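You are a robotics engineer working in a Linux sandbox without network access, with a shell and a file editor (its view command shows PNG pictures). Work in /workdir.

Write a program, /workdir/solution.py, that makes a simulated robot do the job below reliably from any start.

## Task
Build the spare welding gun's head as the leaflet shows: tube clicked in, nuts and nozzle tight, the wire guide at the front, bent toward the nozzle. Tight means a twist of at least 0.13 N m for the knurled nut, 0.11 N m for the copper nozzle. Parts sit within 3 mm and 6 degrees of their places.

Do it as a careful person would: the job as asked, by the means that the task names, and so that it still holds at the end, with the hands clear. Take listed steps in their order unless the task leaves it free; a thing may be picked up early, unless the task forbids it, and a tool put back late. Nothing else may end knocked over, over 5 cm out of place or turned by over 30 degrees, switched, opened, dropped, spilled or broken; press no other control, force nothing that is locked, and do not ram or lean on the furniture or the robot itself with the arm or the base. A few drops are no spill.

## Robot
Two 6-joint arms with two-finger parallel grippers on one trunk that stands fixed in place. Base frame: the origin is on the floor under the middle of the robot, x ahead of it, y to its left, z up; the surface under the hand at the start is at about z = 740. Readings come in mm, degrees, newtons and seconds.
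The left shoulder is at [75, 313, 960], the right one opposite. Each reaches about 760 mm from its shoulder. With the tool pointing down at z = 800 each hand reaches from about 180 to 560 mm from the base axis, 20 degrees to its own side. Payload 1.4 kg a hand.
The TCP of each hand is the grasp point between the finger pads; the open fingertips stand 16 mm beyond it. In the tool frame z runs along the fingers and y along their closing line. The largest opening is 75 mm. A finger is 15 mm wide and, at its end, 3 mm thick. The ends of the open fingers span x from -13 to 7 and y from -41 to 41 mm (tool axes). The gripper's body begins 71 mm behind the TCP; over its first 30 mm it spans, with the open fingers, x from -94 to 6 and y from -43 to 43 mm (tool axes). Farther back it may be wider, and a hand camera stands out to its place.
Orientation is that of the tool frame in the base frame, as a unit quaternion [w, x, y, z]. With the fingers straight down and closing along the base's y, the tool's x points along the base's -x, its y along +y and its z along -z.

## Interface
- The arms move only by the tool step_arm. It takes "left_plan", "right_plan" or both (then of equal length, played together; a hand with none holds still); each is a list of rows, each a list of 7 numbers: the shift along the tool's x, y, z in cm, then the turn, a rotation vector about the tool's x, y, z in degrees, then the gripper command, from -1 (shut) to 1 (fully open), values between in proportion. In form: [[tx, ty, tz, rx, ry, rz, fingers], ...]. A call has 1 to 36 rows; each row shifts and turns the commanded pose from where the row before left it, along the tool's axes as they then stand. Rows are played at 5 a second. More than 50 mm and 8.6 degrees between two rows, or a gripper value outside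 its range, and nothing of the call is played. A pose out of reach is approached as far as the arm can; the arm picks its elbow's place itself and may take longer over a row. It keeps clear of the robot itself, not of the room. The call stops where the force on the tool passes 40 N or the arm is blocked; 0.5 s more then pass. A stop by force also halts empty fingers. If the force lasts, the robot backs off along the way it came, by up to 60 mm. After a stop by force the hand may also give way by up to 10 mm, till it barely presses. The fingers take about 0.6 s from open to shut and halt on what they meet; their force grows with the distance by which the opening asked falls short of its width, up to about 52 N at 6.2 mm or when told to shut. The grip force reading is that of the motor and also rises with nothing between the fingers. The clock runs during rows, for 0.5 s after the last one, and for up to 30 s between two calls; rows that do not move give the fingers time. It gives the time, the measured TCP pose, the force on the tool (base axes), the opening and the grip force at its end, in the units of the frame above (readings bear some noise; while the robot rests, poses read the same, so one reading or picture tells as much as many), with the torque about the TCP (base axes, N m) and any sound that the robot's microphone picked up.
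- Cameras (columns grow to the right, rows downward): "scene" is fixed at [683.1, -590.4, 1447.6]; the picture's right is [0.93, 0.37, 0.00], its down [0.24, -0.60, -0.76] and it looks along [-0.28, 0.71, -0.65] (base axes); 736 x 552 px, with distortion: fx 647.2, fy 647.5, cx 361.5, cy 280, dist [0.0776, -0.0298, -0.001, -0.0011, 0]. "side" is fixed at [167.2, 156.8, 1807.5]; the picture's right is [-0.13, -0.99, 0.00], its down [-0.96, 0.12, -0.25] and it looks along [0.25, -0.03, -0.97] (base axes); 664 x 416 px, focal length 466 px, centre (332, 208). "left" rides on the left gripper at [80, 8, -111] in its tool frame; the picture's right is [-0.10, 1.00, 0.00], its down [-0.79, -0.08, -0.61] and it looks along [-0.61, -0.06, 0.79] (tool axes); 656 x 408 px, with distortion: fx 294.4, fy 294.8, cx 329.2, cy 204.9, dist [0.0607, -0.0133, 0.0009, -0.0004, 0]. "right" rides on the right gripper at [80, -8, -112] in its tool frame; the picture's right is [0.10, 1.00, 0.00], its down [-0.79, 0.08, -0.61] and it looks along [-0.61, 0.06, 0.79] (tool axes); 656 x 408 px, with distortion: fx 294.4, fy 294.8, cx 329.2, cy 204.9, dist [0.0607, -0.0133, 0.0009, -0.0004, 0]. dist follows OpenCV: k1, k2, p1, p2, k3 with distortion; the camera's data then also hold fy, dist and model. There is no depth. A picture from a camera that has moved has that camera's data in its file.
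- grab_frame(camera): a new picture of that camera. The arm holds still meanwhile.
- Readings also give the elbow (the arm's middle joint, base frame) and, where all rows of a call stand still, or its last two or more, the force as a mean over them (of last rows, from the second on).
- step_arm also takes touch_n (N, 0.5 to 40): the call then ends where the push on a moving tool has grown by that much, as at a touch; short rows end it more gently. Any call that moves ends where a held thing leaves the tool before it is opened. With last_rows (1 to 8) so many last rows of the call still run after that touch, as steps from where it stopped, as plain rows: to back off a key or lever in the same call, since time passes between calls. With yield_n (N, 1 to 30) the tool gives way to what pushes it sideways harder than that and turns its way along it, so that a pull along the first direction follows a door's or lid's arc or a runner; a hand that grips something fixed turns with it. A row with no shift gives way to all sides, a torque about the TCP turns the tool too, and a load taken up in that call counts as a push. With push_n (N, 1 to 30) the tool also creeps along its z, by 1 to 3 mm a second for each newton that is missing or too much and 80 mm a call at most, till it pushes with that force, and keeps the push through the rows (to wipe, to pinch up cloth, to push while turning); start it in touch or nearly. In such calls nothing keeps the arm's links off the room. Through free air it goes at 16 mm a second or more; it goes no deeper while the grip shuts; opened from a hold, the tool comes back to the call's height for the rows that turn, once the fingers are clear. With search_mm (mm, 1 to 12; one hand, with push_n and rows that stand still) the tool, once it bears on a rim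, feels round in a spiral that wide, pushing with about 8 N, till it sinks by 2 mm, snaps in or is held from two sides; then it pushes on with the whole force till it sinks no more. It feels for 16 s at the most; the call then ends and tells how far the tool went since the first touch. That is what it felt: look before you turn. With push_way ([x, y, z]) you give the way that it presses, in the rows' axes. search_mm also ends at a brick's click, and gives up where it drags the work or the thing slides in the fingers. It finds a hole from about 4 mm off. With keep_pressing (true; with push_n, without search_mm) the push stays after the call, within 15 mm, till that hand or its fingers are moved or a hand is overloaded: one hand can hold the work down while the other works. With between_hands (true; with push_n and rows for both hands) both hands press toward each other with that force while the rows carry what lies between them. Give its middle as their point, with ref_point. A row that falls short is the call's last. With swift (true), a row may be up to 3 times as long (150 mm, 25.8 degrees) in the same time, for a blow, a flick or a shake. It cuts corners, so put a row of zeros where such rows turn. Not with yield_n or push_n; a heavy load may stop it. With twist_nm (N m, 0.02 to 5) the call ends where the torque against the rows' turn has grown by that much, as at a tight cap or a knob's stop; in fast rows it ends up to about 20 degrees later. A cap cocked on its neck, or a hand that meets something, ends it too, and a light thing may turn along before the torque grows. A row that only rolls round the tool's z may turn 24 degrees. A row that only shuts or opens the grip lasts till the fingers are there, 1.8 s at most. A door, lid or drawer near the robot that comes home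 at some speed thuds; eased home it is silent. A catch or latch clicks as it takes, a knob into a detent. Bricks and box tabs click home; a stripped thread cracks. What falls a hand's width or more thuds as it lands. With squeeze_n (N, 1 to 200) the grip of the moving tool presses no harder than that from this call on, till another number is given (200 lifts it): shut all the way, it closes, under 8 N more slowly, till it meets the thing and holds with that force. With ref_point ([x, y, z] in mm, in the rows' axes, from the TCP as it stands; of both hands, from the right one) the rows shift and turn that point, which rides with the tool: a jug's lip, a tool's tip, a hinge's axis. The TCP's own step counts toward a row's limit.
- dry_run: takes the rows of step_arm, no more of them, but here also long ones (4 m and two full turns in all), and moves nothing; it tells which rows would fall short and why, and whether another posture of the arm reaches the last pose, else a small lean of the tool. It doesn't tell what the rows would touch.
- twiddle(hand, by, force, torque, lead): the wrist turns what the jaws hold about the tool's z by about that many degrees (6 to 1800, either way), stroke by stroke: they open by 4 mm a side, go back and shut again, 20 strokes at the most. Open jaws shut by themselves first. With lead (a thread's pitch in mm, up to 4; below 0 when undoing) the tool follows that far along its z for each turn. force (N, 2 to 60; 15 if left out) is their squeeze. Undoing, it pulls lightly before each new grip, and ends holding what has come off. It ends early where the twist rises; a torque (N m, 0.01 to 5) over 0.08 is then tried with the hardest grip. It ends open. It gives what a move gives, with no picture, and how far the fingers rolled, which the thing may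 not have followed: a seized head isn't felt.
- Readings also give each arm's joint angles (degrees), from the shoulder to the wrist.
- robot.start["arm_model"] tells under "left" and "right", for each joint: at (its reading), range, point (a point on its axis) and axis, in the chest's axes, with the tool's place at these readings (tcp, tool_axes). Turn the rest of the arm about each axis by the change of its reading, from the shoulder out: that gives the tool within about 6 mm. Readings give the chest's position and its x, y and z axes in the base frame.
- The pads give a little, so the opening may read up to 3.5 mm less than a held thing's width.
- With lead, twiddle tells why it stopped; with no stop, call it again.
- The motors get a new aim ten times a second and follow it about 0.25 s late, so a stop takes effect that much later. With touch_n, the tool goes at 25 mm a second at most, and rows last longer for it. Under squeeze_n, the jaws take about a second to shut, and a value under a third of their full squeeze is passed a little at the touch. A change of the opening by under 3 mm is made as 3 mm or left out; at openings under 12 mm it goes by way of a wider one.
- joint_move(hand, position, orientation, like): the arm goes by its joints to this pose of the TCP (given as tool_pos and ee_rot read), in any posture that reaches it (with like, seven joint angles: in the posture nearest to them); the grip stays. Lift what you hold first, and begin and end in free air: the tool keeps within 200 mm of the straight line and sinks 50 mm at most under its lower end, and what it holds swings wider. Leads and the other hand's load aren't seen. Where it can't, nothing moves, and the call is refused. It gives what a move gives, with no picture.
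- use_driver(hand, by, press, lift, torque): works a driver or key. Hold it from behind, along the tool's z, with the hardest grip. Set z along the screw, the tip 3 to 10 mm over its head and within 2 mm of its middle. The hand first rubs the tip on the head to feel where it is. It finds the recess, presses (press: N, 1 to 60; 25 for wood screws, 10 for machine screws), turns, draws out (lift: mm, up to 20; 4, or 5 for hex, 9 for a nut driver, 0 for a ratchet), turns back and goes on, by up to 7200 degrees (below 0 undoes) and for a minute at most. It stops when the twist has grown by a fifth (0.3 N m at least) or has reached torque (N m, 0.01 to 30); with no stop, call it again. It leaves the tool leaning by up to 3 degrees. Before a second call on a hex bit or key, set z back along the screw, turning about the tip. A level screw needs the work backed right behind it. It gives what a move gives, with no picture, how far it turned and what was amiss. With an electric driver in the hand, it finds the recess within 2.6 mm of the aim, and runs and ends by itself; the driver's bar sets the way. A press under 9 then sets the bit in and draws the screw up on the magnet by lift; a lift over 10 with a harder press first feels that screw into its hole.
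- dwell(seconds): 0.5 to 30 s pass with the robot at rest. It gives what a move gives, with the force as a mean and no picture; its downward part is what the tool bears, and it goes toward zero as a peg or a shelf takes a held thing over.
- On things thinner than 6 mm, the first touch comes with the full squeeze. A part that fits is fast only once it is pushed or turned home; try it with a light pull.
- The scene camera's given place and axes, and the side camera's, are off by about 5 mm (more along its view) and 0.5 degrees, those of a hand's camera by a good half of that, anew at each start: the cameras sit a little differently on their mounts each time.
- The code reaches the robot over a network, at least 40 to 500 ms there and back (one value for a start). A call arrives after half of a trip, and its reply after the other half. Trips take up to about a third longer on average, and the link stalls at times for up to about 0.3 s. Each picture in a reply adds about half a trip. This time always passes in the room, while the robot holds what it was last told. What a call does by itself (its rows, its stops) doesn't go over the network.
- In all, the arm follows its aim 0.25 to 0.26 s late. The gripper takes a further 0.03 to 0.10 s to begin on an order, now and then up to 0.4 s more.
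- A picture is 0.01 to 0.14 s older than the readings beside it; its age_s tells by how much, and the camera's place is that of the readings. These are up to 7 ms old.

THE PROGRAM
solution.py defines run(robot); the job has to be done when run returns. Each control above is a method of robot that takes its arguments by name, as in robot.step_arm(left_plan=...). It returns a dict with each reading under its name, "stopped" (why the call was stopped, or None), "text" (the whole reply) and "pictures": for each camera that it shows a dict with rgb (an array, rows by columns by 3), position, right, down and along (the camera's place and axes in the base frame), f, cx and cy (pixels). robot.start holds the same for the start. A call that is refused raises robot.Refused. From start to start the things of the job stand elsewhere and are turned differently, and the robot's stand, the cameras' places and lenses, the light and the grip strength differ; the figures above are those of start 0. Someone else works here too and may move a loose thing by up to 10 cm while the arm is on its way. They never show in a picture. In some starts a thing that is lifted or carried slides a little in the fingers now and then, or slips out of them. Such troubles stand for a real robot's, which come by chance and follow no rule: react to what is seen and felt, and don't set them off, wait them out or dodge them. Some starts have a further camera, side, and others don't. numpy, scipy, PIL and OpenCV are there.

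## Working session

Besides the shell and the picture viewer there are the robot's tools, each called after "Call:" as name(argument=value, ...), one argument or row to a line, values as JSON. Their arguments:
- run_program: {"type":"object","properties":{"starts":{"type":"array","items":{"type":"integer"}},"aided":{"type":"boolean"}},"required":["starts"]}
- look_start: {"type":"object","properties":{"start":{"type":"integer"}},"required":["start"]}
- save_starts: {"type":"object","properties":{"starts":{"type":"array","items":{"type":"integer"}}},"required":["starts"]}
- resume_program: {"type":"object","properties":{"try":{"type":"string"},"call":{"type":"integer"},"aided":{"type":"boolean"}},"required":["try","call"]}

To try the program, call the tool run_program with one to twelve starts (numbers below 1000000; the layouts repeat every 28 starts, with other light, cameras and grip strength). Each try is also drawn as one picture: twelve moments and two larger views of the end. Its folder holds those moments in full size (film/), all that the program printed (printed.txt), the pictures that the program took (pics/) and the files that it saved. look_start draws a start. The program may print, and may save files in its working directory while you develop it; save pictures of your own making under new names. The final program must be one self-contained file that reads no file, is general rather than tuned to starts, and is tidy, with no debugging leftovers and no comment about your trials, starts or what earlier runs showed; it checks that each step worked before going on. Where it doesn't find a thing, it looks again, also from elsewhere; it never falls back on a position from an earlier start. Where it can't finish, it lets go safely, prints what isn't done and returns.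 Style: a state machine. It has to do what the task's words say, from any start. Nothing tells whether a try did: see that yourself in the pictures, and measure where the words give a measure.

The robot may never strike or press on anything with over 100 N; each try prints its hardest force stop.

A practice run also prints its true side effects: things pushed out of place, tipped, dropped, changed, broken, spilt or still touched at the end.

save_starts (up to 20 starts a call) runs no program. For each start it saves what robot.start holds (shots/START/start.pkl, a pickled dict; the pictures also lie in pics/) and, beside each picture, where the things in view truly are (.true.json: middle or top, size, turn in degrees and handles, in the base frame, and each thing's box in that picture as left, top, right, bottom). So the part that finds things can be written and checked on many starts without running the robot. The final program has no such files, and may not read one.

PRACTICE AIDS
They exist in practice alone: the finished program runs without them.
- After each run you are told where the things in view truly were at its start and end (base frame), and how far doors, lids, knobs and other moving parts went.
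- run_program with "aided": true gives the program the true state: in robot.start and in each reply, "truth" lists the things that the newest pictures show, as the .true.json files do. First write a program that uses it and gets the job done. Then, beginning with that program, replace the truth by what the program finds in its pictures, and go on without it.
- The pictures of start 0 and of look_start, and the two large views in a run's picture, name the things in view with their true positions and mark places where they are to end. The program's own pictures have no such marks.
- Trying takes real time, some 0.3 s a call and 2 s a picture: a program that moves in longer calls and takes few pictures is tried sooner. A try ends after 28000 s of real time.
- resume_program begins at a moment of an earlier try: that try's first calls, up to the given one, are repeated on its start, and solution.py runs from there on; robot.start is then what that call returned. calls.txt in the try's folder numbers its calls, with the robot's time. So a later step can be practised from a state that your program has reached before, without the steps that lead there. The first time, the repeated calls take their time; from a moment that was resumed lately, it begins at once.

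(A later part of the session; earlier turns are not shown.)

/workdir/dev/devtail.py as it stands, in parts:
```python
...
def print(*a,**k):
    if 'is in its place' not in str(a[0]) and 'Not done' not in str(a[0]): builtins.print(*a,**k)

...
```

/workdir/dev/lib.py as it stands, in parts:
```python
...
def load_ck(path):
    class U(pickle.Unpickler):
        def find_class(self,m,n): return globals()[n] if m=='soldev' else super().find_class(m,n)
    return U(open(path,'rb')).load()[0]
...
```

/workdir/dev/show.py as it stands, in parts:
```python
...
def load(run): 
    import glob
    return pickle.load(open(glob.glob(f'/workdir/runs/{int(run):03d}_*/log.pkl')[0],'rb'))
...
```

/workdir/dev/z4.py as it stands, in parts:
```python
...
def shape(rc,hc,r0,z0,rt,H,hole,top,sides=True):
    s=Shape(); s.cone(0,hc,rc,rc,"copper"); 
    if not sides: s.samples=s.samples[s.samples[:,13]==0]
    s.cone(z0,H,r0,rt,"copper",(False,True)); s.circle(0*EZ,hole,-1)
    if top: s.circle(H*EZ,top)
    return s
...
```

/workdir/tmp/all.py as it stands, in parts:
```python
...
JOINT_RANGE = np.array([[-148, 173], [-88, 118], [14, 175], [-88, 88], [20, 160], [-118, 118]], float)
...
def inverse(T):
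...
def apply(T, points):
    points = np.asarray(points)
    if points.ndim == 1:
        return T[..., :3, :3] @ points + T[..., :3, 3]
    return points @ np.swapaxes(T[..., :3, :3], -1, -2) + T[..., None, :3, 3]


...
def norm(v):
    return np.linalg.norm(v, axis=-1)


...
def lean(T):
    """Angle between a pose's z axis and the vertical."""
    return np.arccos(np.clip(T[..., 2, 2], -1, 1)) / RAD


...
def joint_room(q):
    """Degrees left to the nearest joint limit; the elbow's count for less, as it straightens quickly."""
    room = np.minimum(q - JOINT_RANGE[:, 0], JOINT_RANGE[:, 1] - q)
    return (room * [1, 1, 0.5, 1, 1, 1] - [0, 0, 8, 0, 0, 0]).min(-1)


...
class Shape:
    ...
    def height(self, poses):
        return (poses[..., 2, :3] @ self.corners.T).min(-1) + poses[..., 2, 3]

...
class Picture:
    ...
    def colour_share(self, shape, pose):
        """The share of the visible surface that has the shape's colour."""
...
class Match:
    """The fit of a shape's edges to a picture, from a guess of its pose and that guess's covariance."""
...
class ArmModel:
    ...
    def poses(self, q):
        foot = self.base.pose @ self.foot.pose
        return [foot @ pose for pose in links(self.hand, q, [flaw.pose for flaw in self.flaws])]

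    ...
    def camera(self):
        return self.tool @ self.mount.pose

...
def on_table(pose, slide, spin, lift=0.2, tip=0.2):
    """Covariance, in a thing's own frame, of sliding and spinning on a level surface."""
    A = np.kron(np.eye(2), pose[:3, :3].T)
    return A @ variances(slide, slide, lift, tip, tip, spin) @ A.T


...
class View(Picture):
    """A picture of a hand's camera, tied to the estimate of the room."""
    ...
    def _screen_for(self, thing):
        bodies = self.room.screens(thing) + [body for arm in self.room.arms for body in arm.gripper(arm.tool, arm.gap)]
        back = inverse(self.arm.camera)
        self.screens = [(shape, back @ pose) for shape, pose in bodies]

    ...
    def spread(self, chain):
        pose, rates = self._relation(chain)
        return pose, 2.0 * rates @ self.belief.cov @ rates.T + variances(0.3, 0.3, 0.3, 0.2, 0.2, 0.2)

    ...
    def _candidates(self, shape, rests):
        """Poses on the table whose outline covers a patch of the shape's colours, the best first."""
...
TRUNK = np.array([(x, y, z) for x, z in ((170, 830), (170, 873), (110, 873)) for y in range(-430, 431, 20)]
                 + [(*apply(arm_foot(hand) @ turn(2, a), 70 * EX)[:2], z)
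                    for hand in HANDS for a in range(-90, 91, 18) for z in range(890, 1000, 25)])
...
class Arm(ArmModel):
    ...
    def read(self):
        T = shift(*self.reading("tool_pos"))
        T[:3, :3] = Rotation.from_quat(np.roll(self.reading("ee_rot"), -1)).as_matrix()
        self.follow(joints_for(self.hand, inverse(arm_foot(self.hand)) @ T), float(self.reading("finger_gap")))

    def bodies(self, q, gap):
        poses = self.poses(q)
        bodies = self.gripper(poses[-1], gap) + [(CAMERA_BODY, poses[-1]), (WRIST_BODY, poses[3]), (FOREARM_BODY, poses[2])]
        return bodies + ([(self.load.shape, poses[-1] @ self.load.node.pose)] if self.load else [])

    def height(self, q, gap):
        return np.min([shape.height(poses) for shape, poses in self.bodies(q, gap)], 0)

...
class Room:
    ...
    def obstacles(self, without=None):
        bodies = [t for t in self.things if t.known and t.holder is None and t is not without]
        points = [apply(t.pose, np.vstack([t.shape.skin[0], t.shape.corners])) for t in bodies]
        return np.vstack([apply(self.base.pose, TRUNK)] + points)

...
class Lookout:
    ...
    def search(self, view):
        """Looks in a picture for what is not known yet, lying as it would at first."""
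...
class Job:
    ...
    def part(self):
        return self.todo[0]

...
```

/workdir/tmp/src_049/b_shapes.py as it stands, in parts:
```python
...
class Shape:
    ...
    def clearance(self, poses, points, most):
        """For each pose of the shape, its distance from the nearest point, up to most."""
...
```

View /workdir/tmp/a.png

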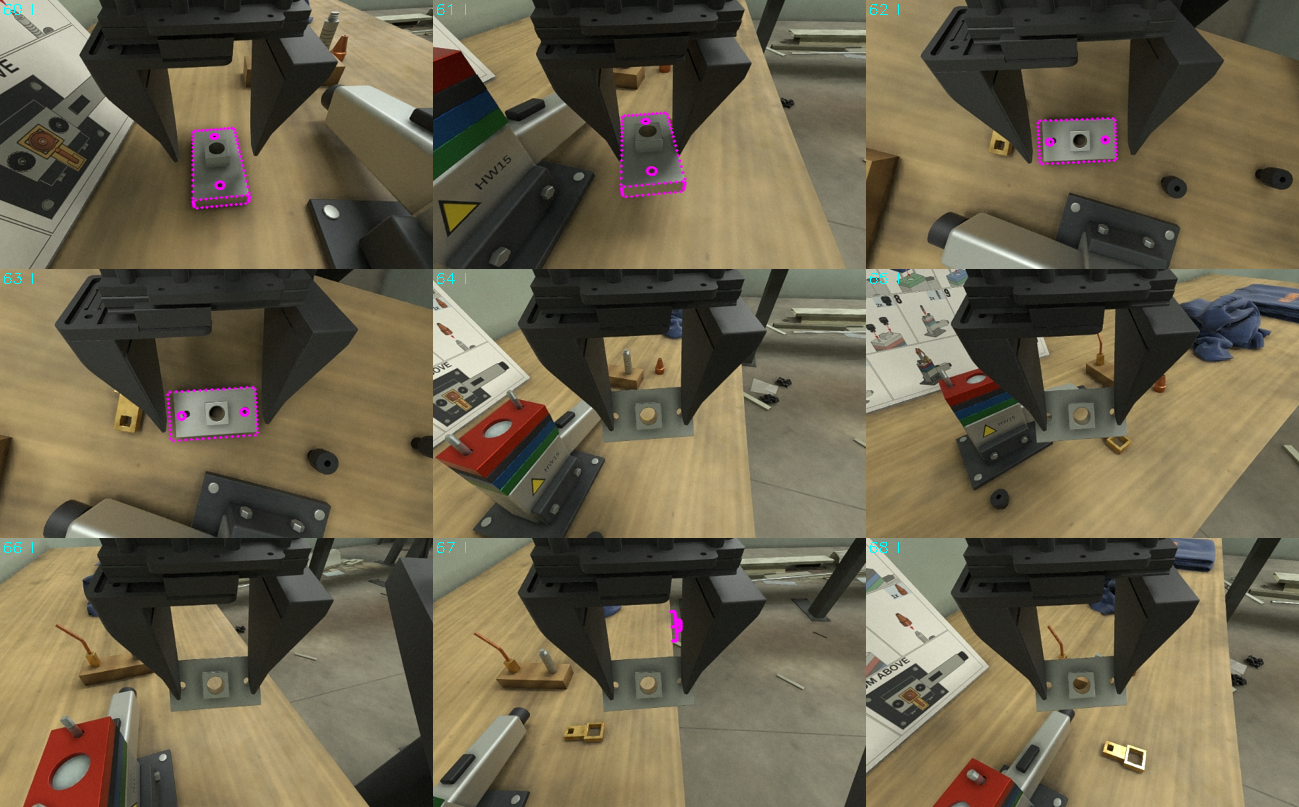

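```bash
cd /workdir/runs; awk '/DROPPED knurled/{f=1} f' 050_start69/trace.txt | head -40 | cut -c1-260; echo ------; grep -n -B3 -A3 "did not get\|no clear way" 050_start68/trace.txt 050_start70/trace.txt | cut -c1-260 | head -60
```

```text
  [213] DROPPED knurled nut at [27.2 -26.7 199.8]
[215] TROUBLE the knurled nut slipped out of the fingers v59 knur q0.72 c0.94 n86
[215] t=397 RECOVER knurled nut
[218] t=401 CHECK knurled nut
[225] TROUBLE the knurled nut does not sit in its place v63 fron q0.83 c0.97 n125; knur q0.74 c0.91 n90; focu q0.88 c0.92 n40; cove q0.88 c0.83 n42; seal q0.87 c0.71 n40; knur FAIL q0.55 c0.19 n82; knur FAIL q0.54 c0.19 n81; knur FAIL q0.46 c0.10 n89; knur FAI
[225] t=412 RECOVER knurled nut
[228] t=417 PLAN knurled nut
[228] t=417 FIND knurled nut
  [236] confirm True v66..67 from [34.1 -176.5 10.0] to [34.2 -176.4 9.9] lean 90 q0.76 | q0.86 q0.72
[236] t=431 PLAN knurled nut
  left width 20 open 38 tilt 0->0 tcp [0.0 12.0 17.0] STAGE [-160.0 -135.0] at [33.7 -163.6 9.9] lean 90
[236] t=431 APPROACH knurled nut
   v68 gun q0.87 c1.00 n27; bloc q0.78 c0.53 n82; knur q0.78 c0.93 n89; scal q0.81 c0.36 n90; guid q0.85 c0.82 n107; copp q0.86 c0.96 n89; wire q0.82 c0.94 n78
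[239] t=468 TAKE knurled nut
  [242] glance tool-in-goal [-0.6 -1.2 -19.8 0.1 -0.1 -0.2] goal moved [-0.0 0.0 -0.0] v69 knur q0.78 c0.94 n87
[248] t=478 SET_DOWN knurled nut
[254] t=488 PLAN knurled nut
  right width 20 open 38 tilt 50->40 tcp [0.0 7.6 27.3] FIT at [-160.0 -135.0 9.9] lean 90
[254] t=488 APPROACH knurled nut
   [256] !!  as far as the arm can: row 21 (row 21: the arm would meet the robot's body; short by 22.0 mm and 1.0 degrees)
[257] TROUBLE the right arm did not get to its goal v70 gun q0.78 c0.79 n173; coll q0.88 c0.87 n40; focu q0.88 c0.91 n26; knur q0.75 c0.94 n57
[257] t=509 RECOVER knurled nut
[260] t=513 PLAN knurled nut
  right width 20 open 38 tilt 50->40 tcp [0.0 7.6 27.3] FIT at [-160.0 -135.0 9.9] lean 90
[260] t=513 APPROACH knurled nut
   [261] !! ed as far as the arm can: row 2 (row 2: the arm would meet the robot's body; short by 24.0 mm and 1.0 degrees)
[262] TROUBLE the right arm did not get to its goal v70 gun q0.78 c0.79 n173; coll q0.88 c0.87 n40; focu q0.88 c0.91 n26; knur q0.75 c0.94 n57
[262] t=526 RECOVER knurled nut
[265] t=531 PLAN knurled nut
  right width 20 open 38 tilt 50->40 tcp [0.0 7.6 27.3] FIT at [-160.0 -135.0 9.9] lean 90
[265] t=531 APPROACH knurled nut
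[265] TROUBLE no clear way for the right arm v70 gun q0.78 c0.79 n173; coll q0.88 c0.87 n40; focu q0.88 c0.91 n26; knur q0.75 c0.94 n57
[265] t=531 RECOVER knurled nut
[268] t=547 PLAN knurled nut
  right width 20 open 38 tilt 50->40 tcp [0.0 7.6 27.3] FIT at [-160.0 -135.0 9.9] lean 90
[268] t=547 APPROACH knurled nut
[268] TROUBLE no clear way for the right arm v70 gun q0.78 c0.79 n173; coll q0.88 c0.87 n40; focu q0.88 c0.91 n26; knur q0.75 c0.94 n57
[268] t=547 RECOVER knurled nut
[271] t=562 PLAN knurled nut
  right width 20 open 38 tilt 50->40 tcp [0.0 7.6 27.3] FIT at [-160.0 -135.0 9.9] lean 90
------
050_start68/trace.txt-337-  [863] glance tool-in-goal [1.7 4.4 -21.1 0.3 -0.1 0.3] goal moved [0.5 -0.3 0.2] v279 gun q0.82 c0.82 n134; wire q0.72 c0.79 n113
050_start68/trace.txt-338-  [865] glance tool-in-goal [-0.3 0.9 -18.5 0.3 -0.1 0.4] goal moved [0.5 -0.1 0.3] v280 gun q0.82 c0.87 n122; wire q0.68 c0.82 n113
050_start68/trace.txt-339-[871] t=1693 FIT wire guide
050_start68/trace.txt:340:[871] TROUBLE no clear way for the right arm v280 gun q0.82 c0.87 n122; wire q0.68 c0.82 n113
050_start68/trace.txt-341-[871] t=1693 RECOVER wire guide
050_start68/trace.txt-342-[874] t=1702 SET_DOWN wire guide
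050_start68/trace.txt-343-[881] t=1717 PLAN wire guide
--
050_start70/trace.txt-216-[330] t=649 PLAN copper nozzle
050_start70/trace.txt-217-  right width 22 open 40 tilt 32->80 tcp [4.2 15.6 11.4] FIT at [61.4 -63.9 14.8] lean 108
050_start70/trace.txt-218-[330] t=649 APPROACH copper nozzle
050_start70/trace.txt:219:[330] TROUBLE no clear way for the right arm v92 gun q0.74 c0.89 n157; coll q0.86 c0.85 n55; focu q0.88 c0.89 n54; cove q0.89 c0.81 n52; seal q0.77 c0.72 n51; fron q0.74 c0.92 n43; copp q0.70 c0.98 n107
050_start70/trace.txt-220-[330] t=649 RECOVER copper nozzle
050_start70/trace.txt-221-[333] t=664 PLAN copper nozzle
050_start70/trace.txt-222-  right width 22 open 40 tilt 32->80 tcp [4.2 15.6 11.4] FIT at [61.4 -63.9 14.8] lean 108
```

```bash
cd /workdir/runs; awk '/DROPPED wire/{f=1} f' 050_start73/trace.txt | head -75 | cut -c1-260
```

```text
  [515] DROPPED wire guide at [125.3 20.4 146.7]
[517] TROUBLE the wire guide slipped out of the fingers v137 wire q0.87 c0.82 n100
[517] t=942 RECOVER wire guide
[520] t=946 PLAN wire guide
[520] t=946 FIND wire guide
  [530] confirm False v139..142 from [131.6 17.1 6.3] to [134.8 17.2 6.3] lean 90  | q0.66 | q0.63X | 
  [540] confirm False v144..147 from [135.8 15.8 9.1] to [134.7 16.6 6.4] lean 90  | q0.64 | q0.66X | 
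[540] t=983 PLAN wire guide
  right width 8.0 open 26 tilt 20->20 tcp [0.0 14.4 15.4] STAGE [5.0 -120.0] at [134.9 60.9 6.2] lean 90
[540] t=983 APPROACH wire guide
[542] TROUBLE the wire guide is not where it was v148 gun q0.84 c0.90 n45; bloc q0.82 c0.66 n67; wire FAIL q0.50 c0.74 n22
[542] t=993 RECOVER wire guide
[545] t=997 PLAN wire guide
[545] t=997 FIND wire guide
  [555] confirm False v150..153 from [131.4 17.8 6.3] to [132.4 18.3 6.3] lean 90  | q0.66 | q0.68X | 
  [565] confirm False v155..158 from [132.6 16.7 6.3] to [132.1 18.3 6.3] lean 90  | q0.66 | q0.64X | 
[565] t=1038 PLAN wire guide
  right width 8.0 open 26 tilt 20->20 tcp [14.4 0.0 15.4] STAGE [170.0 -90.0] at [134.9 61.9 6.2] lean 90
[565] t=1038 APPROACH wire guide
   v159 gun q0.84 c0.90 n37; bloc q0.85 c0.66 n65
[567] t=1049 TAKE wire guide
  [570] glance tool-in-goal [0.1 0.6 -19.1 0.2 0.1 0.2] goal moved [1.0 -0.8 -0.0] v160 gun q0.86 c0.88 n41; wire q0.89 c0.98 n23
[574] TROUBLE the wire guide is not between the fingers v160 gun q0.86 c0.88 n41; wire q0.89 c0.98 n23
[574] t=1055 RECOVER wire guide
[577] t=1059 PLAN wire guide
[577] t=1059 FIND wire guide
  [587] confirm False v162..165 from [131.2 17.2 6.3] to [134.5 16.4 6.3] lean 90  | q0.66 | q0.65X | 
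  [597] confirm False v167..170 from [132.8 17.2 6.3] to [132.0 17.4 6.4] lean 90  | q0.66 | q0.62X | 
[597] t=1101 PLAN wire guide
  right width 8.0 open 26 tilt 20->20 tcp [14.4 0.0 15.4] STAGE [170.0 -90.0] at [135.1 62.3 6.2] lean 90
[597] t=1101 APPROACH wire guide
   v171 gun q0.84 c0.90 n39; bloc q0.80 c0.65 n65
[599] t=1112 TAKE wire guide
  [602] glance tool-in-goal [-1.1 1.9 -19.0 0.3 -0.0 0.2] goal moved [1.0 -1.2 -0.0] v172 gun q0.86 c0.88 n39; wire q0.89 c0.98 n20
[609] t=1121 SET_DOWN wire guide
   [610] stopped: stopped in row 4 (right hand): the held thing left the tool (c=m)
[610] TROUBLE the wire guide slipped out of the fingers v172 gun q0.86 c0.88 n39; wire q0.89 c0.98 n20
[610] t=1123 RECOVER wire guide
[613] t=1127 PLAN wire guide
[613] t=1127 FIND wire guide
  [623] confirm False v174..177 from [133.0 20.4 6.3] to [137.0 20.2 9.1] lean 90  | q0.70 | q0.63X | 
  [633] confirm False v179..182 from [133.8 19.6 6.3] to [136.5 19.1 9.1] lean 90  | q0.67 | q0.64X | 
[633] t=1169 PLAN wire guide
  right width 13.0 open 34 tilt 10->10 tcp [13.4 0.0 36.4] STAGE [5.0 -120.0] at [150.6 61.6 6.2] lean 90
[633] t=1169 APPROACH wire guide
   v183 gun q0.86 c0.89 n54; coll q0.88 c0.93 n28; bloc q0.83 c0.70 n119; wire q0.71 c0.66 n47
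[635] t=1180 TAKE wire guide
  [638] glance tool-in-goal [1.8 0.9 -19.1 -0.1 0.2 -0.3] goal moved [0.1 -0.1 -0.0] v184 gun q0.85 c0.89 n54; wire q0.66 c0.57 n35
[645] t=1189 SET_DOWN wire guide
   [646] stopped: stopped in row 5 (right hand): the force on the tool passed its limit at 40 N (the readings are from after the stop) (c=m)
[647] TROUBLE the right arm did not get to its goal v184 gun q0.85 c0.89 n54; wire q0.66 c0.57 n35
[647] t=1197 RECOVER wire guide
[650] t=1200 SET_DOWN wire guide
   [651] stopped: stopped in row 4 (right hand): the force on the tool passed its limit at 40 N (the readings are from after the stop) (c=m)
[652] TROUBLE the right arm did not get to its goal v184 gun q0.85 c0.89 n54; wire q0.66 c0.57 n35
[652] t=1207 RECOVER wire guide
[655] t=1211 SET_DOWN wire guide
   [656] stopped: stopped in row 4 (right hand): the force on the tool passed its limit at 40 N (the readings are from after the stop) (c=m)
[657] TROUBLE the right arm did not get to its goal v184 gun q0.85 c0.89 n54; wire q0.66 c0.57 n35
[657] t=1218 RECOVER wire guide
[660] t=1222 SET_DOWN wire guide
   [661] stopped: stopped in row 5 (right hand): the force on the tool passed its limit at 40 N (the readings are from after the stop) (c=m)
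[662] TROUBLE the right arm did not get to its goal v184 gun q0.85 c0.89 n54; wire q0.66 c0.57 n35
[662] t=1228 RECOVER wire guide
[665] t=1232 SET_DOWN wire guide
   [666] stopped: stopped in row 4 (right hand): the force on the tool passed its limit at 42 N (the readings are from after the stop) (c=m)
[667] TROUBLE the right arm did not get to its goal v184 gun q0.85 c0.89 n54; wire q0.66 c0.57 n35
[667] t=1239 GIVE_UP wire guide
   [668] stopped: stopped in row 6 (right hand): the force on the tool passed its limit at 40 N (the readings are from after the stop) (c=m)
[669] t=1246 FINISH wire guide
   [670] stopped: stopped in row 5 (right hand): the force on the tool passed its limit at 40 N (the readings are from after the stop) (c=m)
```

```bash
cd /workdir/dev; cat > t_a.py <<'E'
exec(open('lib.py').read())
L=pickle.load(open('/workdir/runs/050_start69/log.pkl','rb'))
for l in L[253:275]:
    print(l['call'],l['name'],[x[:200] for x in l['text'].split('\n') if 'reach' in x or 'right_tool_pos' in x or 'elbow' in x and 'right' in x], l['q'][1].round(0), l['cmd'][1].round(0),l['q'][0].round(0))
job=load_ck('/workdir/runs/050_start69/ck_5.pkl'); room=job.room; arm=room.arms[1]
print([t.name for t in job.todo]); print(inverse(room.base.pose)[:3,3], JOINT_RANGE)
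T=apply(room.base.pose,TRUNK)
for c in (256,261,264,267,270):
    l=L[c-1]; q=l['q'][1][None]
    print(c,[round(float(s.clearance(p,T,60)[0]),1) for s,p in arm.bodies(q,38)], [round(float(s.clearance(p,room.obstacles(),60)[0]),1) for s,p in arm.bodies(q,38)],joint_room(q))
    for p in arm.poses(q[0]): print('   ',apply(inverse(room.base.pose),p[:3,3]).round(0),end='')
    print()
E
python t_a.py; grep -n "def platform_shape" -A12 ../src/b_shapes.py; grep -n "def wrist_shape" -B12 -A22 ../src/b_shapes.py; grep -n "def gun_shape" -A22 ../src/b_shapes.py
```

```text
254 step_arm ['right_tool_pos: [322.0, -393.4, 1050.8]', 'right_elbow: [29.0, -289.1, 1219.1]'] [-20. -12. 100.  65.  90.  -0.] [-20. -12. 100.  65.  90.   0.] [ 19.  32. 109.  43.  90.  37.]
255 step_arm ['right_tool_pos: [321.9, -393.4, 1051.3]', 'right_elbow: [27.9, -288.9, 1218.9]'] [-20. -12. 100.  65.  90.  -0.] [-20. -12. 100.  65.  90.   0.] [-20. -12. 100.  65.  90.   0.]
256 step_arm ['right_tool_pos: [317.3, 161.6, 821.3]', 'right_elbow: [131.2, -119.7, 1159.0]', "right hand out of reach, approached as far as the arm can: row 21 (row 21: the arm would meet the robot's body; short by 22.0 mm and 1.0 degrees)"] [ 68.  41.  97.   1. 124.  41.] [-20. -12. 100.  65.  90.   0.] [-20. -11. 100.  65.  90.  -0.]
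257 joint_move ['right_tool_pos: [317.3, 161.0, 821.5]', 'right_elbow: [131.0, -121.0, 1160.1]'] [ 68.  41.  97.   1. 124.  41.] [ 68.  41.  97.   1. 124.  41.] [-20. -11. 100.  65.  90.  -0.]
258 joint_move ['right_tool_pos: [317.0, 161.1, 821.2]', 'right_elbow: [130.9, -121.0, 1158.9]'] [ 68.  41.  98.   1. 124.  40.] [ 68.  41.  97.   1. 124.  41.] [-20. -11. 100.  65.  90.  -0.]
259 step_arm ['right_tool_pos: [317.0, 161.1, 821.2]', 'right_elbow: [130.9, -121.0, 1158.9]'] [ 68.  41.  98.   1. 124.  40.] [ 68.  41.  98.   1. 124.  40.] [-20. -11. 100.  65.  90.  -0.]
260 step_arm ['right_tool_pos: [317.4, 158.0, 846.0]', 'right_elbow: [126.9, -131.0, 1169.0]'] [ 68.  38.  96.   5. 124.  40.] [ 68.  41.  98.   1. 124.  40.] [-20. -11. 100.  65.  90.  -0.]
261 step_arm ['right_tool_pos: [316.7, 158.8, 846.7]', 'right_elbow: [126.9, -131.0, 1169.0]', "right hand out of reach, approached as far as the arm can: row 2 (row 2: the arm would meet the robot's body; short by 24.0 mm and 1.0 degrees)"] [ 68.  38.  96.   6. 124.  40.] [ 68.  37.  96.   6. 124.  40.] [-20. -11. 100.  65.  90.  -0.]
262 joint_move ['right_tool_pos: [317.0, 158.4, 846.9]', 'right_elbow: [126.9, -131.0, 1169.0]'] [ 68.  38.  96.   6. 124.  40.] [ 68.  38.  96.   6. 124.  40.] [-20. -11. 100.  65.  90.  -0.]
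263 joint_move ['right_tool_pos: [317.0, 158.4, 846.7]', 'right_elbow: [126.9, -131.0, 1169.0]'] [ 68.  38.  96.   6. 124.  40.] [ 68.  38.  96.   6. 124.  40.] [-20. -11. 100.  65.  90.  -0.]
264 step_arm ['right_tool_pos: [317.0, 158.4, 846.7]', 'right_elbow: [126.9, -131.0, 1169.0]'] [ 68.  38.  96.   6. 124.  40.] [ 68.  38.  96.   6. 124.  40.] [-20. -11. 100.  65.  90.  -0.]
265 step_arm ['right_tool_pos: [316.4, 155.5, 871.0]', 'right_elbow: [122.9, -140.9, 1176.0]'] [ 68.  35.  94.  11. 124.  40.] [ 68.  38.  96.   6. 124.  40.] [-20. -12. 100.  65.  90.  -0.]
266 joint_move ['right_tool_pos: [316.4, 155.9, 871.3]', 'right_elbow: [122.9, -140.9, 1176.0]'] [ 68.  35.  94.  11. 124.  40.] [ 68.  35.  94.  11. 124.  40.] [-20. -12. 100.  65.  90.  -0.]
267 step_arm ['right_tool_pos: [316.4, 155.6, 871.1]', 'right_elbow: [122.9, -140.9, 1176.0]'] [ 68.  35.  94.  11. 124.  40.] [ 68.  35.  94.  11. 124.  40.] [-20. -12. 100.  65.  90.  -0.]
268 step_arm ['right_tool_pos: [315.6, 153.8, 896.5]', 'right_elbow: [120.0, -149.9, 1182.9]'] [ 68.  33.  92.  17. 124.  40.] [ 68.  35.  94.  11. 124.  40.] [-20. -12. 100.  65.  90.  -0.]
269 joint_move ['right_tool_pos: [315.6, 154.2, 896.3]', 'right_elbow: [120.0, -149.9, 1182.9]'] [ 68.  33.  92.  16. 124.  40.] [ 68.  32.  91.  17. 124.  40.] [-20. -12. 100.  65.  90.  -0.]
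270 step_arm ['right_tool_pos: [316.0, 153.9, 896.3]', 'right_elbow: [120.0, -149.9, 1182.9]'] [ 68.  33.  92.  17. 124.  40.] [ 68.  33.  92.  16. 124.  40.] [-20. -12. 100.  65.  90.  -0.]
271 step_arm ['right_tool_pos: [316.1, 151.8, 920.3]', 'right_elbow: [118.0, -156.0, 1187.0]'] [ 68.  31.  89.  22. 124.  40.] [ 68.  33.  92.  16. 124.  40.] [-20. -12. 100.  65.  90.  -0.]
272 joint_move ['right_tool_pos: [315.9, 152.0, 920.7]', 'right_elbow: [118.0, -156.0, 1187.0]'] [ 68.  31.  89.  22. 124.  40.] [ 68.  31.  88.  23. 124.  40.] [-20. -12. 100.  65.  90.  -0.]
273 step_arm ['right_tool_pos: [315.8, 152.0, 920.7]', 'right_elbow: [118.0, -156.0, 1187.0]'] [ 68.  31.  89.  22. 124.  40.] [ 68.  31.  89.  22. 124.  40.] [-20. -12. 100.  65.  90.  -0.]
274 step_arm ['right_tool_pos: [315.7, 150.9, 944.4]', 'right_elbow: [116.0, -160.1, 1189.0]'] [ 68.  30.  84.  28. 124.  40.] [ 68.  31.  89.  22. 124.  40.] [-20. -12. 100.  65.  90.  -0.]
275 joint_move ['right_tool_pos: [315.9, 151.3, 945.4]', 'right_elbow: [116.1, -160.0, 1190.1]'] [ 68.  30.  84.  28. 124.  40.] [ 68.  29.  84.  28. 124.  40.] [-20. -12. 100.  65.  90.  -0.]
['knurled nut', 'knurled nut', 'scale tube', 'guide arm', 'copper nozzle', 'wire guide']
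[493.43  -1.49 740.77] [[-148.  173.]
 [ -88.  118.]
 [  14.  175.]
 [ -88.   88.]
 [  20.  160.]
 [-118.  118.]]
256 [57.3, 60.0, 60.0, 5.9, 35.8, 60.0] [57.3, 50.2, 60.0, 5.9, 35.8, 60.0] [30.77]
    [  64. -302.  959.]    [  72. -284.  958.]    [ 140. -121. 1154.]    [ 223.   66. 1009.]    [240. 104. 947.]    [240. 103. 947.]    [332. 128. 804.]
261 [55.9, 60.0, 60.0, 4.7, 42.4, 60.0] [55.9, 60.0, 60.0, 4.7, 42.4, 60.0] [31.43]
    [  64. -302.  959.]    [  72. -284.  958.]    [ 136. -132. 1164.]    [ 223.   65. 1035.]    [240. 103. 974.]    [240. 102. 973.]    [331. 126. 829.]
264 [56.0, 60.0, 60.0, 4.7, 42.3, 60.0] [56.0, 60.0, 60.0, 4.7, 42.3, 60.0] [31.38]
    [  64. -302.  959.]    [  72. -284.  958.]    [ 136. -132. 1164.]    [ 223.   65. 1035.]    [240. 102. 974.]    [240. 102. 973.]    [331. 125. 829.]
267 [60.0, 60.0, 60.0, 3.1, 60.0, 60.0] [60.0, 60.0, 60.0, 3.1, 60.0, 60.0] [32.21]
    [  64. -302.  959.]    [  72. -284.  958.]    [ 132. -141. 1172.]    [ 223.   64. 1061.]    [240. 101. 999.]    [240. 101. 999.]    [330. 123. 854.]
270 [60.0, 60.0, 60.0, 12.3, 60.0, 60.0] [60.0, 60.0, 60.0, 12.3, 60.0, 60.0] [30.81]
    [  64. -302.  959.]    [  72. -284.  958.]    [ 129. -149. 1178.]    [ 224.   65. 1087.]    [ 240.  101. 1025.]    [ 240.  101. 1025.]    [330. 122. 879.]
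281:def platform_shape():
282-    """The shelf on which the arms stand, in the robot's base frame."""
283-    s = Shape()
284-    s.block((-100, -432, 826), (165, 432, 868), "dark")
285-    return s
286-
287-
288-FINGER_FRONT, FINGER_TIP = 6.5, 16.0
289-FINGER_CUTS = ((FINGER_TIP, -6, 2.8), (0, -25, 5), (-14, -39, 9.5), (-35, -70, 16), (-47, -95, 21), (-71, -95, 21))
290-
291-
292-def finger_shape(side):
293-    """One finger in the tool's frame, its pad in the plane y = 0."""
313-    s.block((-94, -43, -92), (6, 43, -60), "dark")
314-    s.block((-96, -30, -200), (-14, 30, -92), "dark")
315-    return s
316-
317-
318-def camera_shape():
319-    s = Shape()
320-    s.block((-14, -12, -129), (85, 12, -115), "dark")
321-    s.block((-12, -21, -24), (12, 21, 1), "dark", shift(80, 0, -111.4) @ turn(1, -37.5))
322-    return s
323-
324-
325:def wrist_shape():
326-    s = Shape()
327-    s.block((-102, -32, 40), (32, 32, 108), "dark")
328-    return s
329-
330-
331-def forearm_shape():
332-    s = Shape()
333-    s.block((-95, -40, 60), (-25, 40, 280), "white")
334-    return s
178:def gun_shape():
179-    s = Shape()
180-    s.box((-60, -50, 0), (60, 50, 7.7), "dark")
181-    for a in (-1, 1):
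182-        for b in (-1, 1):
183-            s.circle(np.array([50 * a, 40 * b, 9.3]), 4.5)
184-        s.block((-34, 20 * a, 8), (34, 32 * a, 41.5), "dark")
185-        s.line((-32, 20 * a, 41.5), (32, 20 * a, 41.5), EZ)
186-        s.cone(SEAT, STUD_TOP - 2.5, 2.45, 2.45, "grey", (False, False), shift(x=a * STUD_X))
187-        s.rod(STUD_TOP - 2.5, STUD_TOP, 2.45, 1.3, "grey", shift(x=a * STUD_X))
188-    s.box((-36, -20, 8), (36, 20, SEAT), "grey", 3.3, [FOOT])
189-    s.circle((SEAT + 0.2) * EZ, 11.0)
190-    s.outline([(-21.3, -20.1, 53.9), (-6.7, -20.1, 53.9), (-14, -20.1, 69)], -EY)
191-    grip = shift(36, 0, 70.5) @ turn(1, 11.3)
192-    s.block((-3, -15.5, -38), (109, 15.5, 1), "grey", grip)
193-    s.box((16, -5.85, -3), (45.8, 5.85, 7.2), "dark", 1.5, [FOOT], grip)
194-    s.rod(109, 123, 13, 13, "dark", grip @ shift(z=-19.4) @ turn(1, 90))
195-    return s
196-
197-
198-def plate_shape(colour, height, boss=False):
199-    s = Shape()
200-    s.box((-36, -20, 0), (36, 20, height), colour, 0.5)
```

```bash
cd /workdir/dev; cat > t_a.py <<'E'
import glob,pickle,re,numpy as np
for d in sorted(glob.glob('/workdir/runs/0[3-5]*_start*')):
    try: T=open(d+'/trace.txt').read().split('\n')
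    except: continue
    state=''; plan=''; t0=0
    for i,l in enumerate(T):
        m=re.match(r'\[(\d+)\] t=(\d+) ([A-Z_]+) (.*)',l)
        if m:
            if m[3]=='RECOVER' and hit: print(d[-11:],hit,'| dt',int(m[2])-t0); 
            hit=None
            state=m[3]+' '+m[4]; t0=int(m[2]); c0=int(m[1])
        if ' width ' in l: plan=l.split(' at ')[-1]
        if 'DROPPED' in l: own=i
        if 'slipped out' in l and not any('DROPPED' in x for x in T[i-3:i]):
            c=int(re.match(r'\[(\d+)',l)[1]); row=re.search(r'row (\d+)',T[i-1])
            try:
                L=pickle.load(open(d+'/log.pkl','rb')); e=[x for x in L if x['call']==c][0]; k=0 if 'left hand' in T[i-1] else 1; pos=e['tool'][k][:3,3].round(0)
            except Exception as ex: pos=None
            hit=f"{state} call+{c-c0} row {row and row[1]} from {plan} at {pos}"
E
python t_a.py
```

```text
/034_start3 TAKE focus lens call+7 row 2 from [-299.1 -21.1 -0.0] lean 0 at [-294.  -28.   38.] | dt 9
037_start14 FIT collimator lens call+1 row 9 from [29.2 -100.9 -0.2] lean 0 at [ 31. -94. 195.] | dt 2
/042_start7 TAKE collimator lens call+10 row 1 from [-161.9 117.4 -0.2] lean 0 at [-157.  107.   35.] | dt 14
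043_start15 FIT cover glass call+1 row 5 from [-146.2 20.0 -0.2] lean 0 at [-146.   -9.  193.] | dt 3
043_start15 TAKE guide arm call+9 row 1 from [373.1 -59.5 0.0] lean 0 at [350. -43.  37.] | dt 9
047_start44 TAKE guide arm call+9 row 1 from [357.7 -70.3 0.1] lean 0 at [386. -45.  42.] | dt 8
047_start47 FIT focus lens call+1 row 7 from [-146.0 -97.7 -0.1] lean 0 at [-74. -42. 226.] | dt 4
048_start48 FIT cover glass call+1 row 1 from [-276.3 -76.1 -0.2] lean 0 at [-284.  -78.   44.] | dt 1
048_start49 SET_DOWN guide arm call+1 row None from [153.8 -59.2 0.0] lean 0 at [ 224. -114.  140.] | dt 4
048_start49 TAKE copper nozzle call+9 row None from [201.0 -197.8 -0.1] lean 0 at [ 458. -177.  307.] | dt 8
048_start50 FIT collimator lens call+1 row 1 from [-352.0 119.8 -0.2] lean 0 at [-347.  117.   52.] | dt 2
048_start50 FIT focus lens call+1 row 5 from [-215.8 166.1 -0.3] lean 0 at [-172.  129.   81.] | dt 3
048_start50 FIT focus lens call+1 row 5 from [-197.8 143.9 -0.1] lean 0 at [-147.   99.   94.] | dt 3
048_start50 FIT knurled nut call+1 row 5 from [-68.1 -52.4 9.9] lean 90 at [-78. -65. 191.] | dt 7
048_start67 FIT focus lens call+1 row 5 from [-210.3 20.0 -0.1] lean 0 at [-149.    4.  146.] | dt 3
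049_start54 TAKE focus lens call+8 row 2 from [-266.9 78.9 -0.1] lean 0 at [-279.   76.   37.] | dt 10
049_start57 TAKE collimator lens call+9 row 1 from [-177.2 -113.2 -0.1] lean 0 at [-182. -115.   39.] | dt 14
049_start57 FIT collimator lens call+1 row 5 from [35.0 -120.0 -0.1] lean 0 at [ 12. -81. 168.] | dt 3
049_start57 SET_DOWN focus lens call+1 row 4 from [70.5 96.3 -0.1] lean 0 at [ 83.  81. 179.] | dt 3
049_start57 FIT cover glass call+1 row 5 from [-238.4 81.0 -0.3] lean 0 at [-143.   57.  140.] | dt 3
049_start59 TAKE copper nozzle call+9 row None from [242.0 -176.9 -0.1] lean 0 at [ 406. -177.  304.] | dt 8
049_start62 TAKE collimator lens call+9 row 1 from [140.3 104.1 -0.1] lean 0 at [139.  96.  44.] | dt 11
049_start63 SET_DOWN guide arm call+1 row None from [90.9 78.1 -0.0] lean 0 at [ 177. -124.   49.] | dt 5
049_start64 FIT cover glass call+1 row 5 from [-260.6 5.5 -0.2] lean 0 at [-210.   12.  120.] | dt 3
049_start64 FIT front plate call+1 row 6 from [-165.2 64.1 -0.3] lean 0 at [-167.   36.  141.] | dt 3
049_start64 FIT guide arm call+1 row 6 from [75.4 138.0 -0.2] lean 0 at [ 43.  75. 207.] | dt 6
050_start68 TAKE focus lens call+8 row 2 from [-226.0 -111.1 -0.1] lean 0 at [-237. -112.   37.] | dt 9
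050_start71 SET_DOWN wire guide call+1 row 6 from [104.3 -0.1 6.2] lean 90 at [140. -76. 137.] | dt 4
050_start73 SET_DOWN wire guide call+1 row 4 from [135.1 62.3 6.2] lean 90 at [144.  27. 182.] | dt 2
050_start74 TAKE front plate call+11 row None from [-309.8 -61.6 -0.2] lean 0 at [ 415. -180.  316.] | dt 10
050_start85 SET_DOWN collimator lens call+1 row 10 from [-177.3 -113.2 -0.1] lean 0 at [-150. -110.   52.] | dt 3
050_start88 TAKE collimator lens call+11 row 1 from [-128.6 52.8 -0.1] lean 0 at [-128.   52.   45.] | dt 16
050_start88 FIT front plate call+1 row 4 from [106.8 128.2 -0.2] lean 0 at [ 58.  79. 160.] | dt 4
```

```bash
cd /workdir/dev; cat > t_a.py <<'E'
exec(open('m1.py').read().split("if __name__")[0])
_f=View.find
def find(self,thing,rests,least=.3):
    self._screen_for(thing); back=inverse(self.arm.camera)
    for cover,pose in self._candidates(thing.shape,rests)[:3+4*len(rests)]:
        eye=inverse(back@pose)[:3,3]; spread=on_table(pose,0.008*norm(eye),7,1.5,2.5); spread[:3,:3]+=np.outer(eye,eye)*.02**2
        m=Match(self,thing.shape,back@pose,spread); c=self.colour_share(thing.shape,m.pose); P=self.arm.camera@m.pose
        if m.quality>.6: print('   cover %.2f lean %.0f q%.2f n%d c%.2f merit*q %.2f height %.1f'%(cover,lean(pose),m.quality,m.samples,c,m.quality**2*cover*c,thing.shape.height(P)),P[:3,3])
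    return _f(self,thing,rests,least)
View.find=find
for a in ((50,88,4,56,''),(50,88,4,57,''),(50,88,4,58,''),(50,88,4,59,'')):
    print(a); job,part,view,ok=state(*a); print(ok,lean(part.pose),part.pose[:3,3])
E
python t_a.py; grep -n "DROPPED front\|front plate slipped" ../runs/04[89]*/trace.txt ../runs/050*/trace.txt | cut -c1-150; grep -n -A12 "DROPPED front" ../runs/04[89]*/trace.txt ../runs/050*/trace.txt | grep confirm | cut -c1-200
```

```text
(50, 88, 4, 56, '')
   cover 0.86 lean 0 q0.81 n194 c0.91 merit*q 0.51 height -1.4 [ 93.3  115.79  -1.22]
   cover 0.85 lean 0 q0.81 n194 c0.91 merit*q 0.50 height -1.3 [ 93.29 115.78  -1.21]
   cover 0.81 lean 180 q0.78 n124 c0.92 merit*q 0.45 height -12.8 [ 93.22 115.51  11.12]
   cover 0.80 lean 180 q0.78 n124 c0.92 merit*q 0.45 height -12.8 [ 93.2  115.49  11.16]
   cover 0.71 lean 0 q0.81 n194 c0.89 merit*q 0.41 height -1.4 [ 93.31 115.82  -1.27]
   cover 0.69 lean 180 q0.79 n124 c0.89 merit*q 0.38 height -12.9 [ 93.24 115.53  11.05]
True 0.00890460750587865 [ 92.92 115.27  -0.16]
(50, 88, 4, 57, '')
   cover 0.77 lean 0 q0.84 n168 c0.88 merit*q 0.47 height -0.2 [ 93.05 115.97   0.13]
   cover 0.77 lean 0 q0.84 n168 c0.88 merit*q 0.47 height -0.2 [ 93.06 115.95   0.14]
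   cover 0.72 lean 180 q0.88 n92 c0.89 merit*q 0.49 height -11.7 [ 92.87 115.92  12.24]
   cover 0.63 lean 0 q0.83 n168 c0.87 merit*q 0.38 height -0.1 [ 93.04 115.96   0.14]
   cover 0.61 lean 180 q0.77 n82 c0.84 merit*q 0.31 height -11.2 [ 92.66 115.75  12.69]
True 179.74459862097206 [ 87.25 113.88  23.58]
(50, 88, 4, 58, '')
   cover 0.82 lean 0 q0.83 n190 c0.88 merit*q 0.49 height -0.0 [ 93.7  115.19   0.16]
   cover 0.81 lean 0 q0.83 n190 c0.88 merit*q 0.49 height -0.1 [ 93.71 115.2    0.14]
   cover 0.76 lean 180 q0.81 n124 c0.88 merit*q 0.44 height -11.7 [ 93.71 114.91  12.29]
   cover 0.76 lean 180 q0.82 n124 c0.88 merit*q 0.44 height -11.8 [ 93.69 114.91  12.28]
   cover 0.68 lean 0 q0.83 n190 c0.87 merit*q 0.41 height -0.1 [ 93.71 115.19   0.16]
   cover 0.68 lean 180 q0.71 n124 c0.80 merit*q 0.27 height -5.5 [ 90.15 109.29  18.62]
True 0.02986052881905865 [ 93.73 115.05  -0.14]
(50, 88, 4, 59, '')
   cover 0.62 lean 0 q0.84 n167 c0.88 merit*q 0.38 height 0.1 [ 92.46 116.18   0.32]
   cover 0.61 lean 0 q0.84 n167 c0.87 merit*q 0.37 height 0.1 [ 92.48 116.17   0.29]
   cover 0.58 lean 180 q0.64 n112 c0.97 merit*q 0.23 height -5.3 [ 440.09 -278.8    18.81]
   cover 0.57 lean 180 q0.60 n113 c0.94 merit*q 0.20 height 4.1 [ 416.74 -252.14   28.42]
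   cover 0.56 lean 180 q0.64 n105 c0.96 merit*q 0.22 height 4.0 [ 400.74 -251.6    28.47]
   cover 0.55 lean 0 q0.66 n136 c0.91 merit*q 0.22 height -3.4 [ 423.5  -276.7    -1.62]
True 0.05051069432258351 [ 92.52 116.05  -0.12]
../runs/048_start53/trace.txt:102:  [155] DROPPED front plate at [-1.1 -110.0 161.7]
../runs/048_start53/trace.txt:103:[157] TROUBLE the front plate slipped out of the fingers v44 fron q0.84 c0.91 n167
../runs/049_start53/trace.txt:87:  [144] DROPPED front plate at [-5.3 -110.9 157.9]
../runs/049_start53/trace.txt:88:[146] TROUBLE the front plate slipped out of the fingers v40 fron q0.86 c0.91 n153
../runs/049_start58/trace.txt:91:  [151] DROPPED front plate at [-92.4 -58.4 138.4]
../runs/049_start58/trace.txt:92:[153] TROUBLE the front plate slipped out of the fingers v42 gun q0.76 c0.77 n120; coll q0.83 c0.93 n39; fron q0.85 c
../runs/049_start64/trace.txt:129:[217] TROUBLE the front plate slipped out of the fingers v59 fron q0.83 c0.86 n155
../runs/050_start74/trace.txt:103:[168] TROUBLE the front plate slipped out of the fingers v48 gun q0.79 c0.79 n71; fron q0.74 c0.88 n153
../runs/050_start74/trace.txt:117:  [189] DROPPED front plate at [-147.2 13.4 152.5]
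../runs/050_start74/trace.txt:118:[191] TROUBLE the front plate slipped out of the fingers v53 gun q0.75 c0.86 n51; fron q0.74 c0.90 n153
../runs/050_start88/trace.txt:126:[199] TROUBLE the front plate slipped out of the fingers v55 gun q0.78 c0.10 n35; fron q0.84 c0.84 n158
../runs/049_start53/trace.txt-92-  [155] confirm True v42..43 from [-3.3 -107.4 8.1] to [-3.5 -107.5 8.2] lean 0 q0.86 | q0.82
../runs/049_start58/trace.txt-96-  [162] confirm True v44..45 from [-114.6 -43.4 8.2] to [-114.7 -43.4 8.1] lean 0 q0.75 | q0.73
../runs/050_start74/trace.txt-122-  [202] confirm True v55..57 from [-137.9 14.1 8.1] to [-138.2 14.4 8.1] lean 0  | q0.82 | q0.72
```

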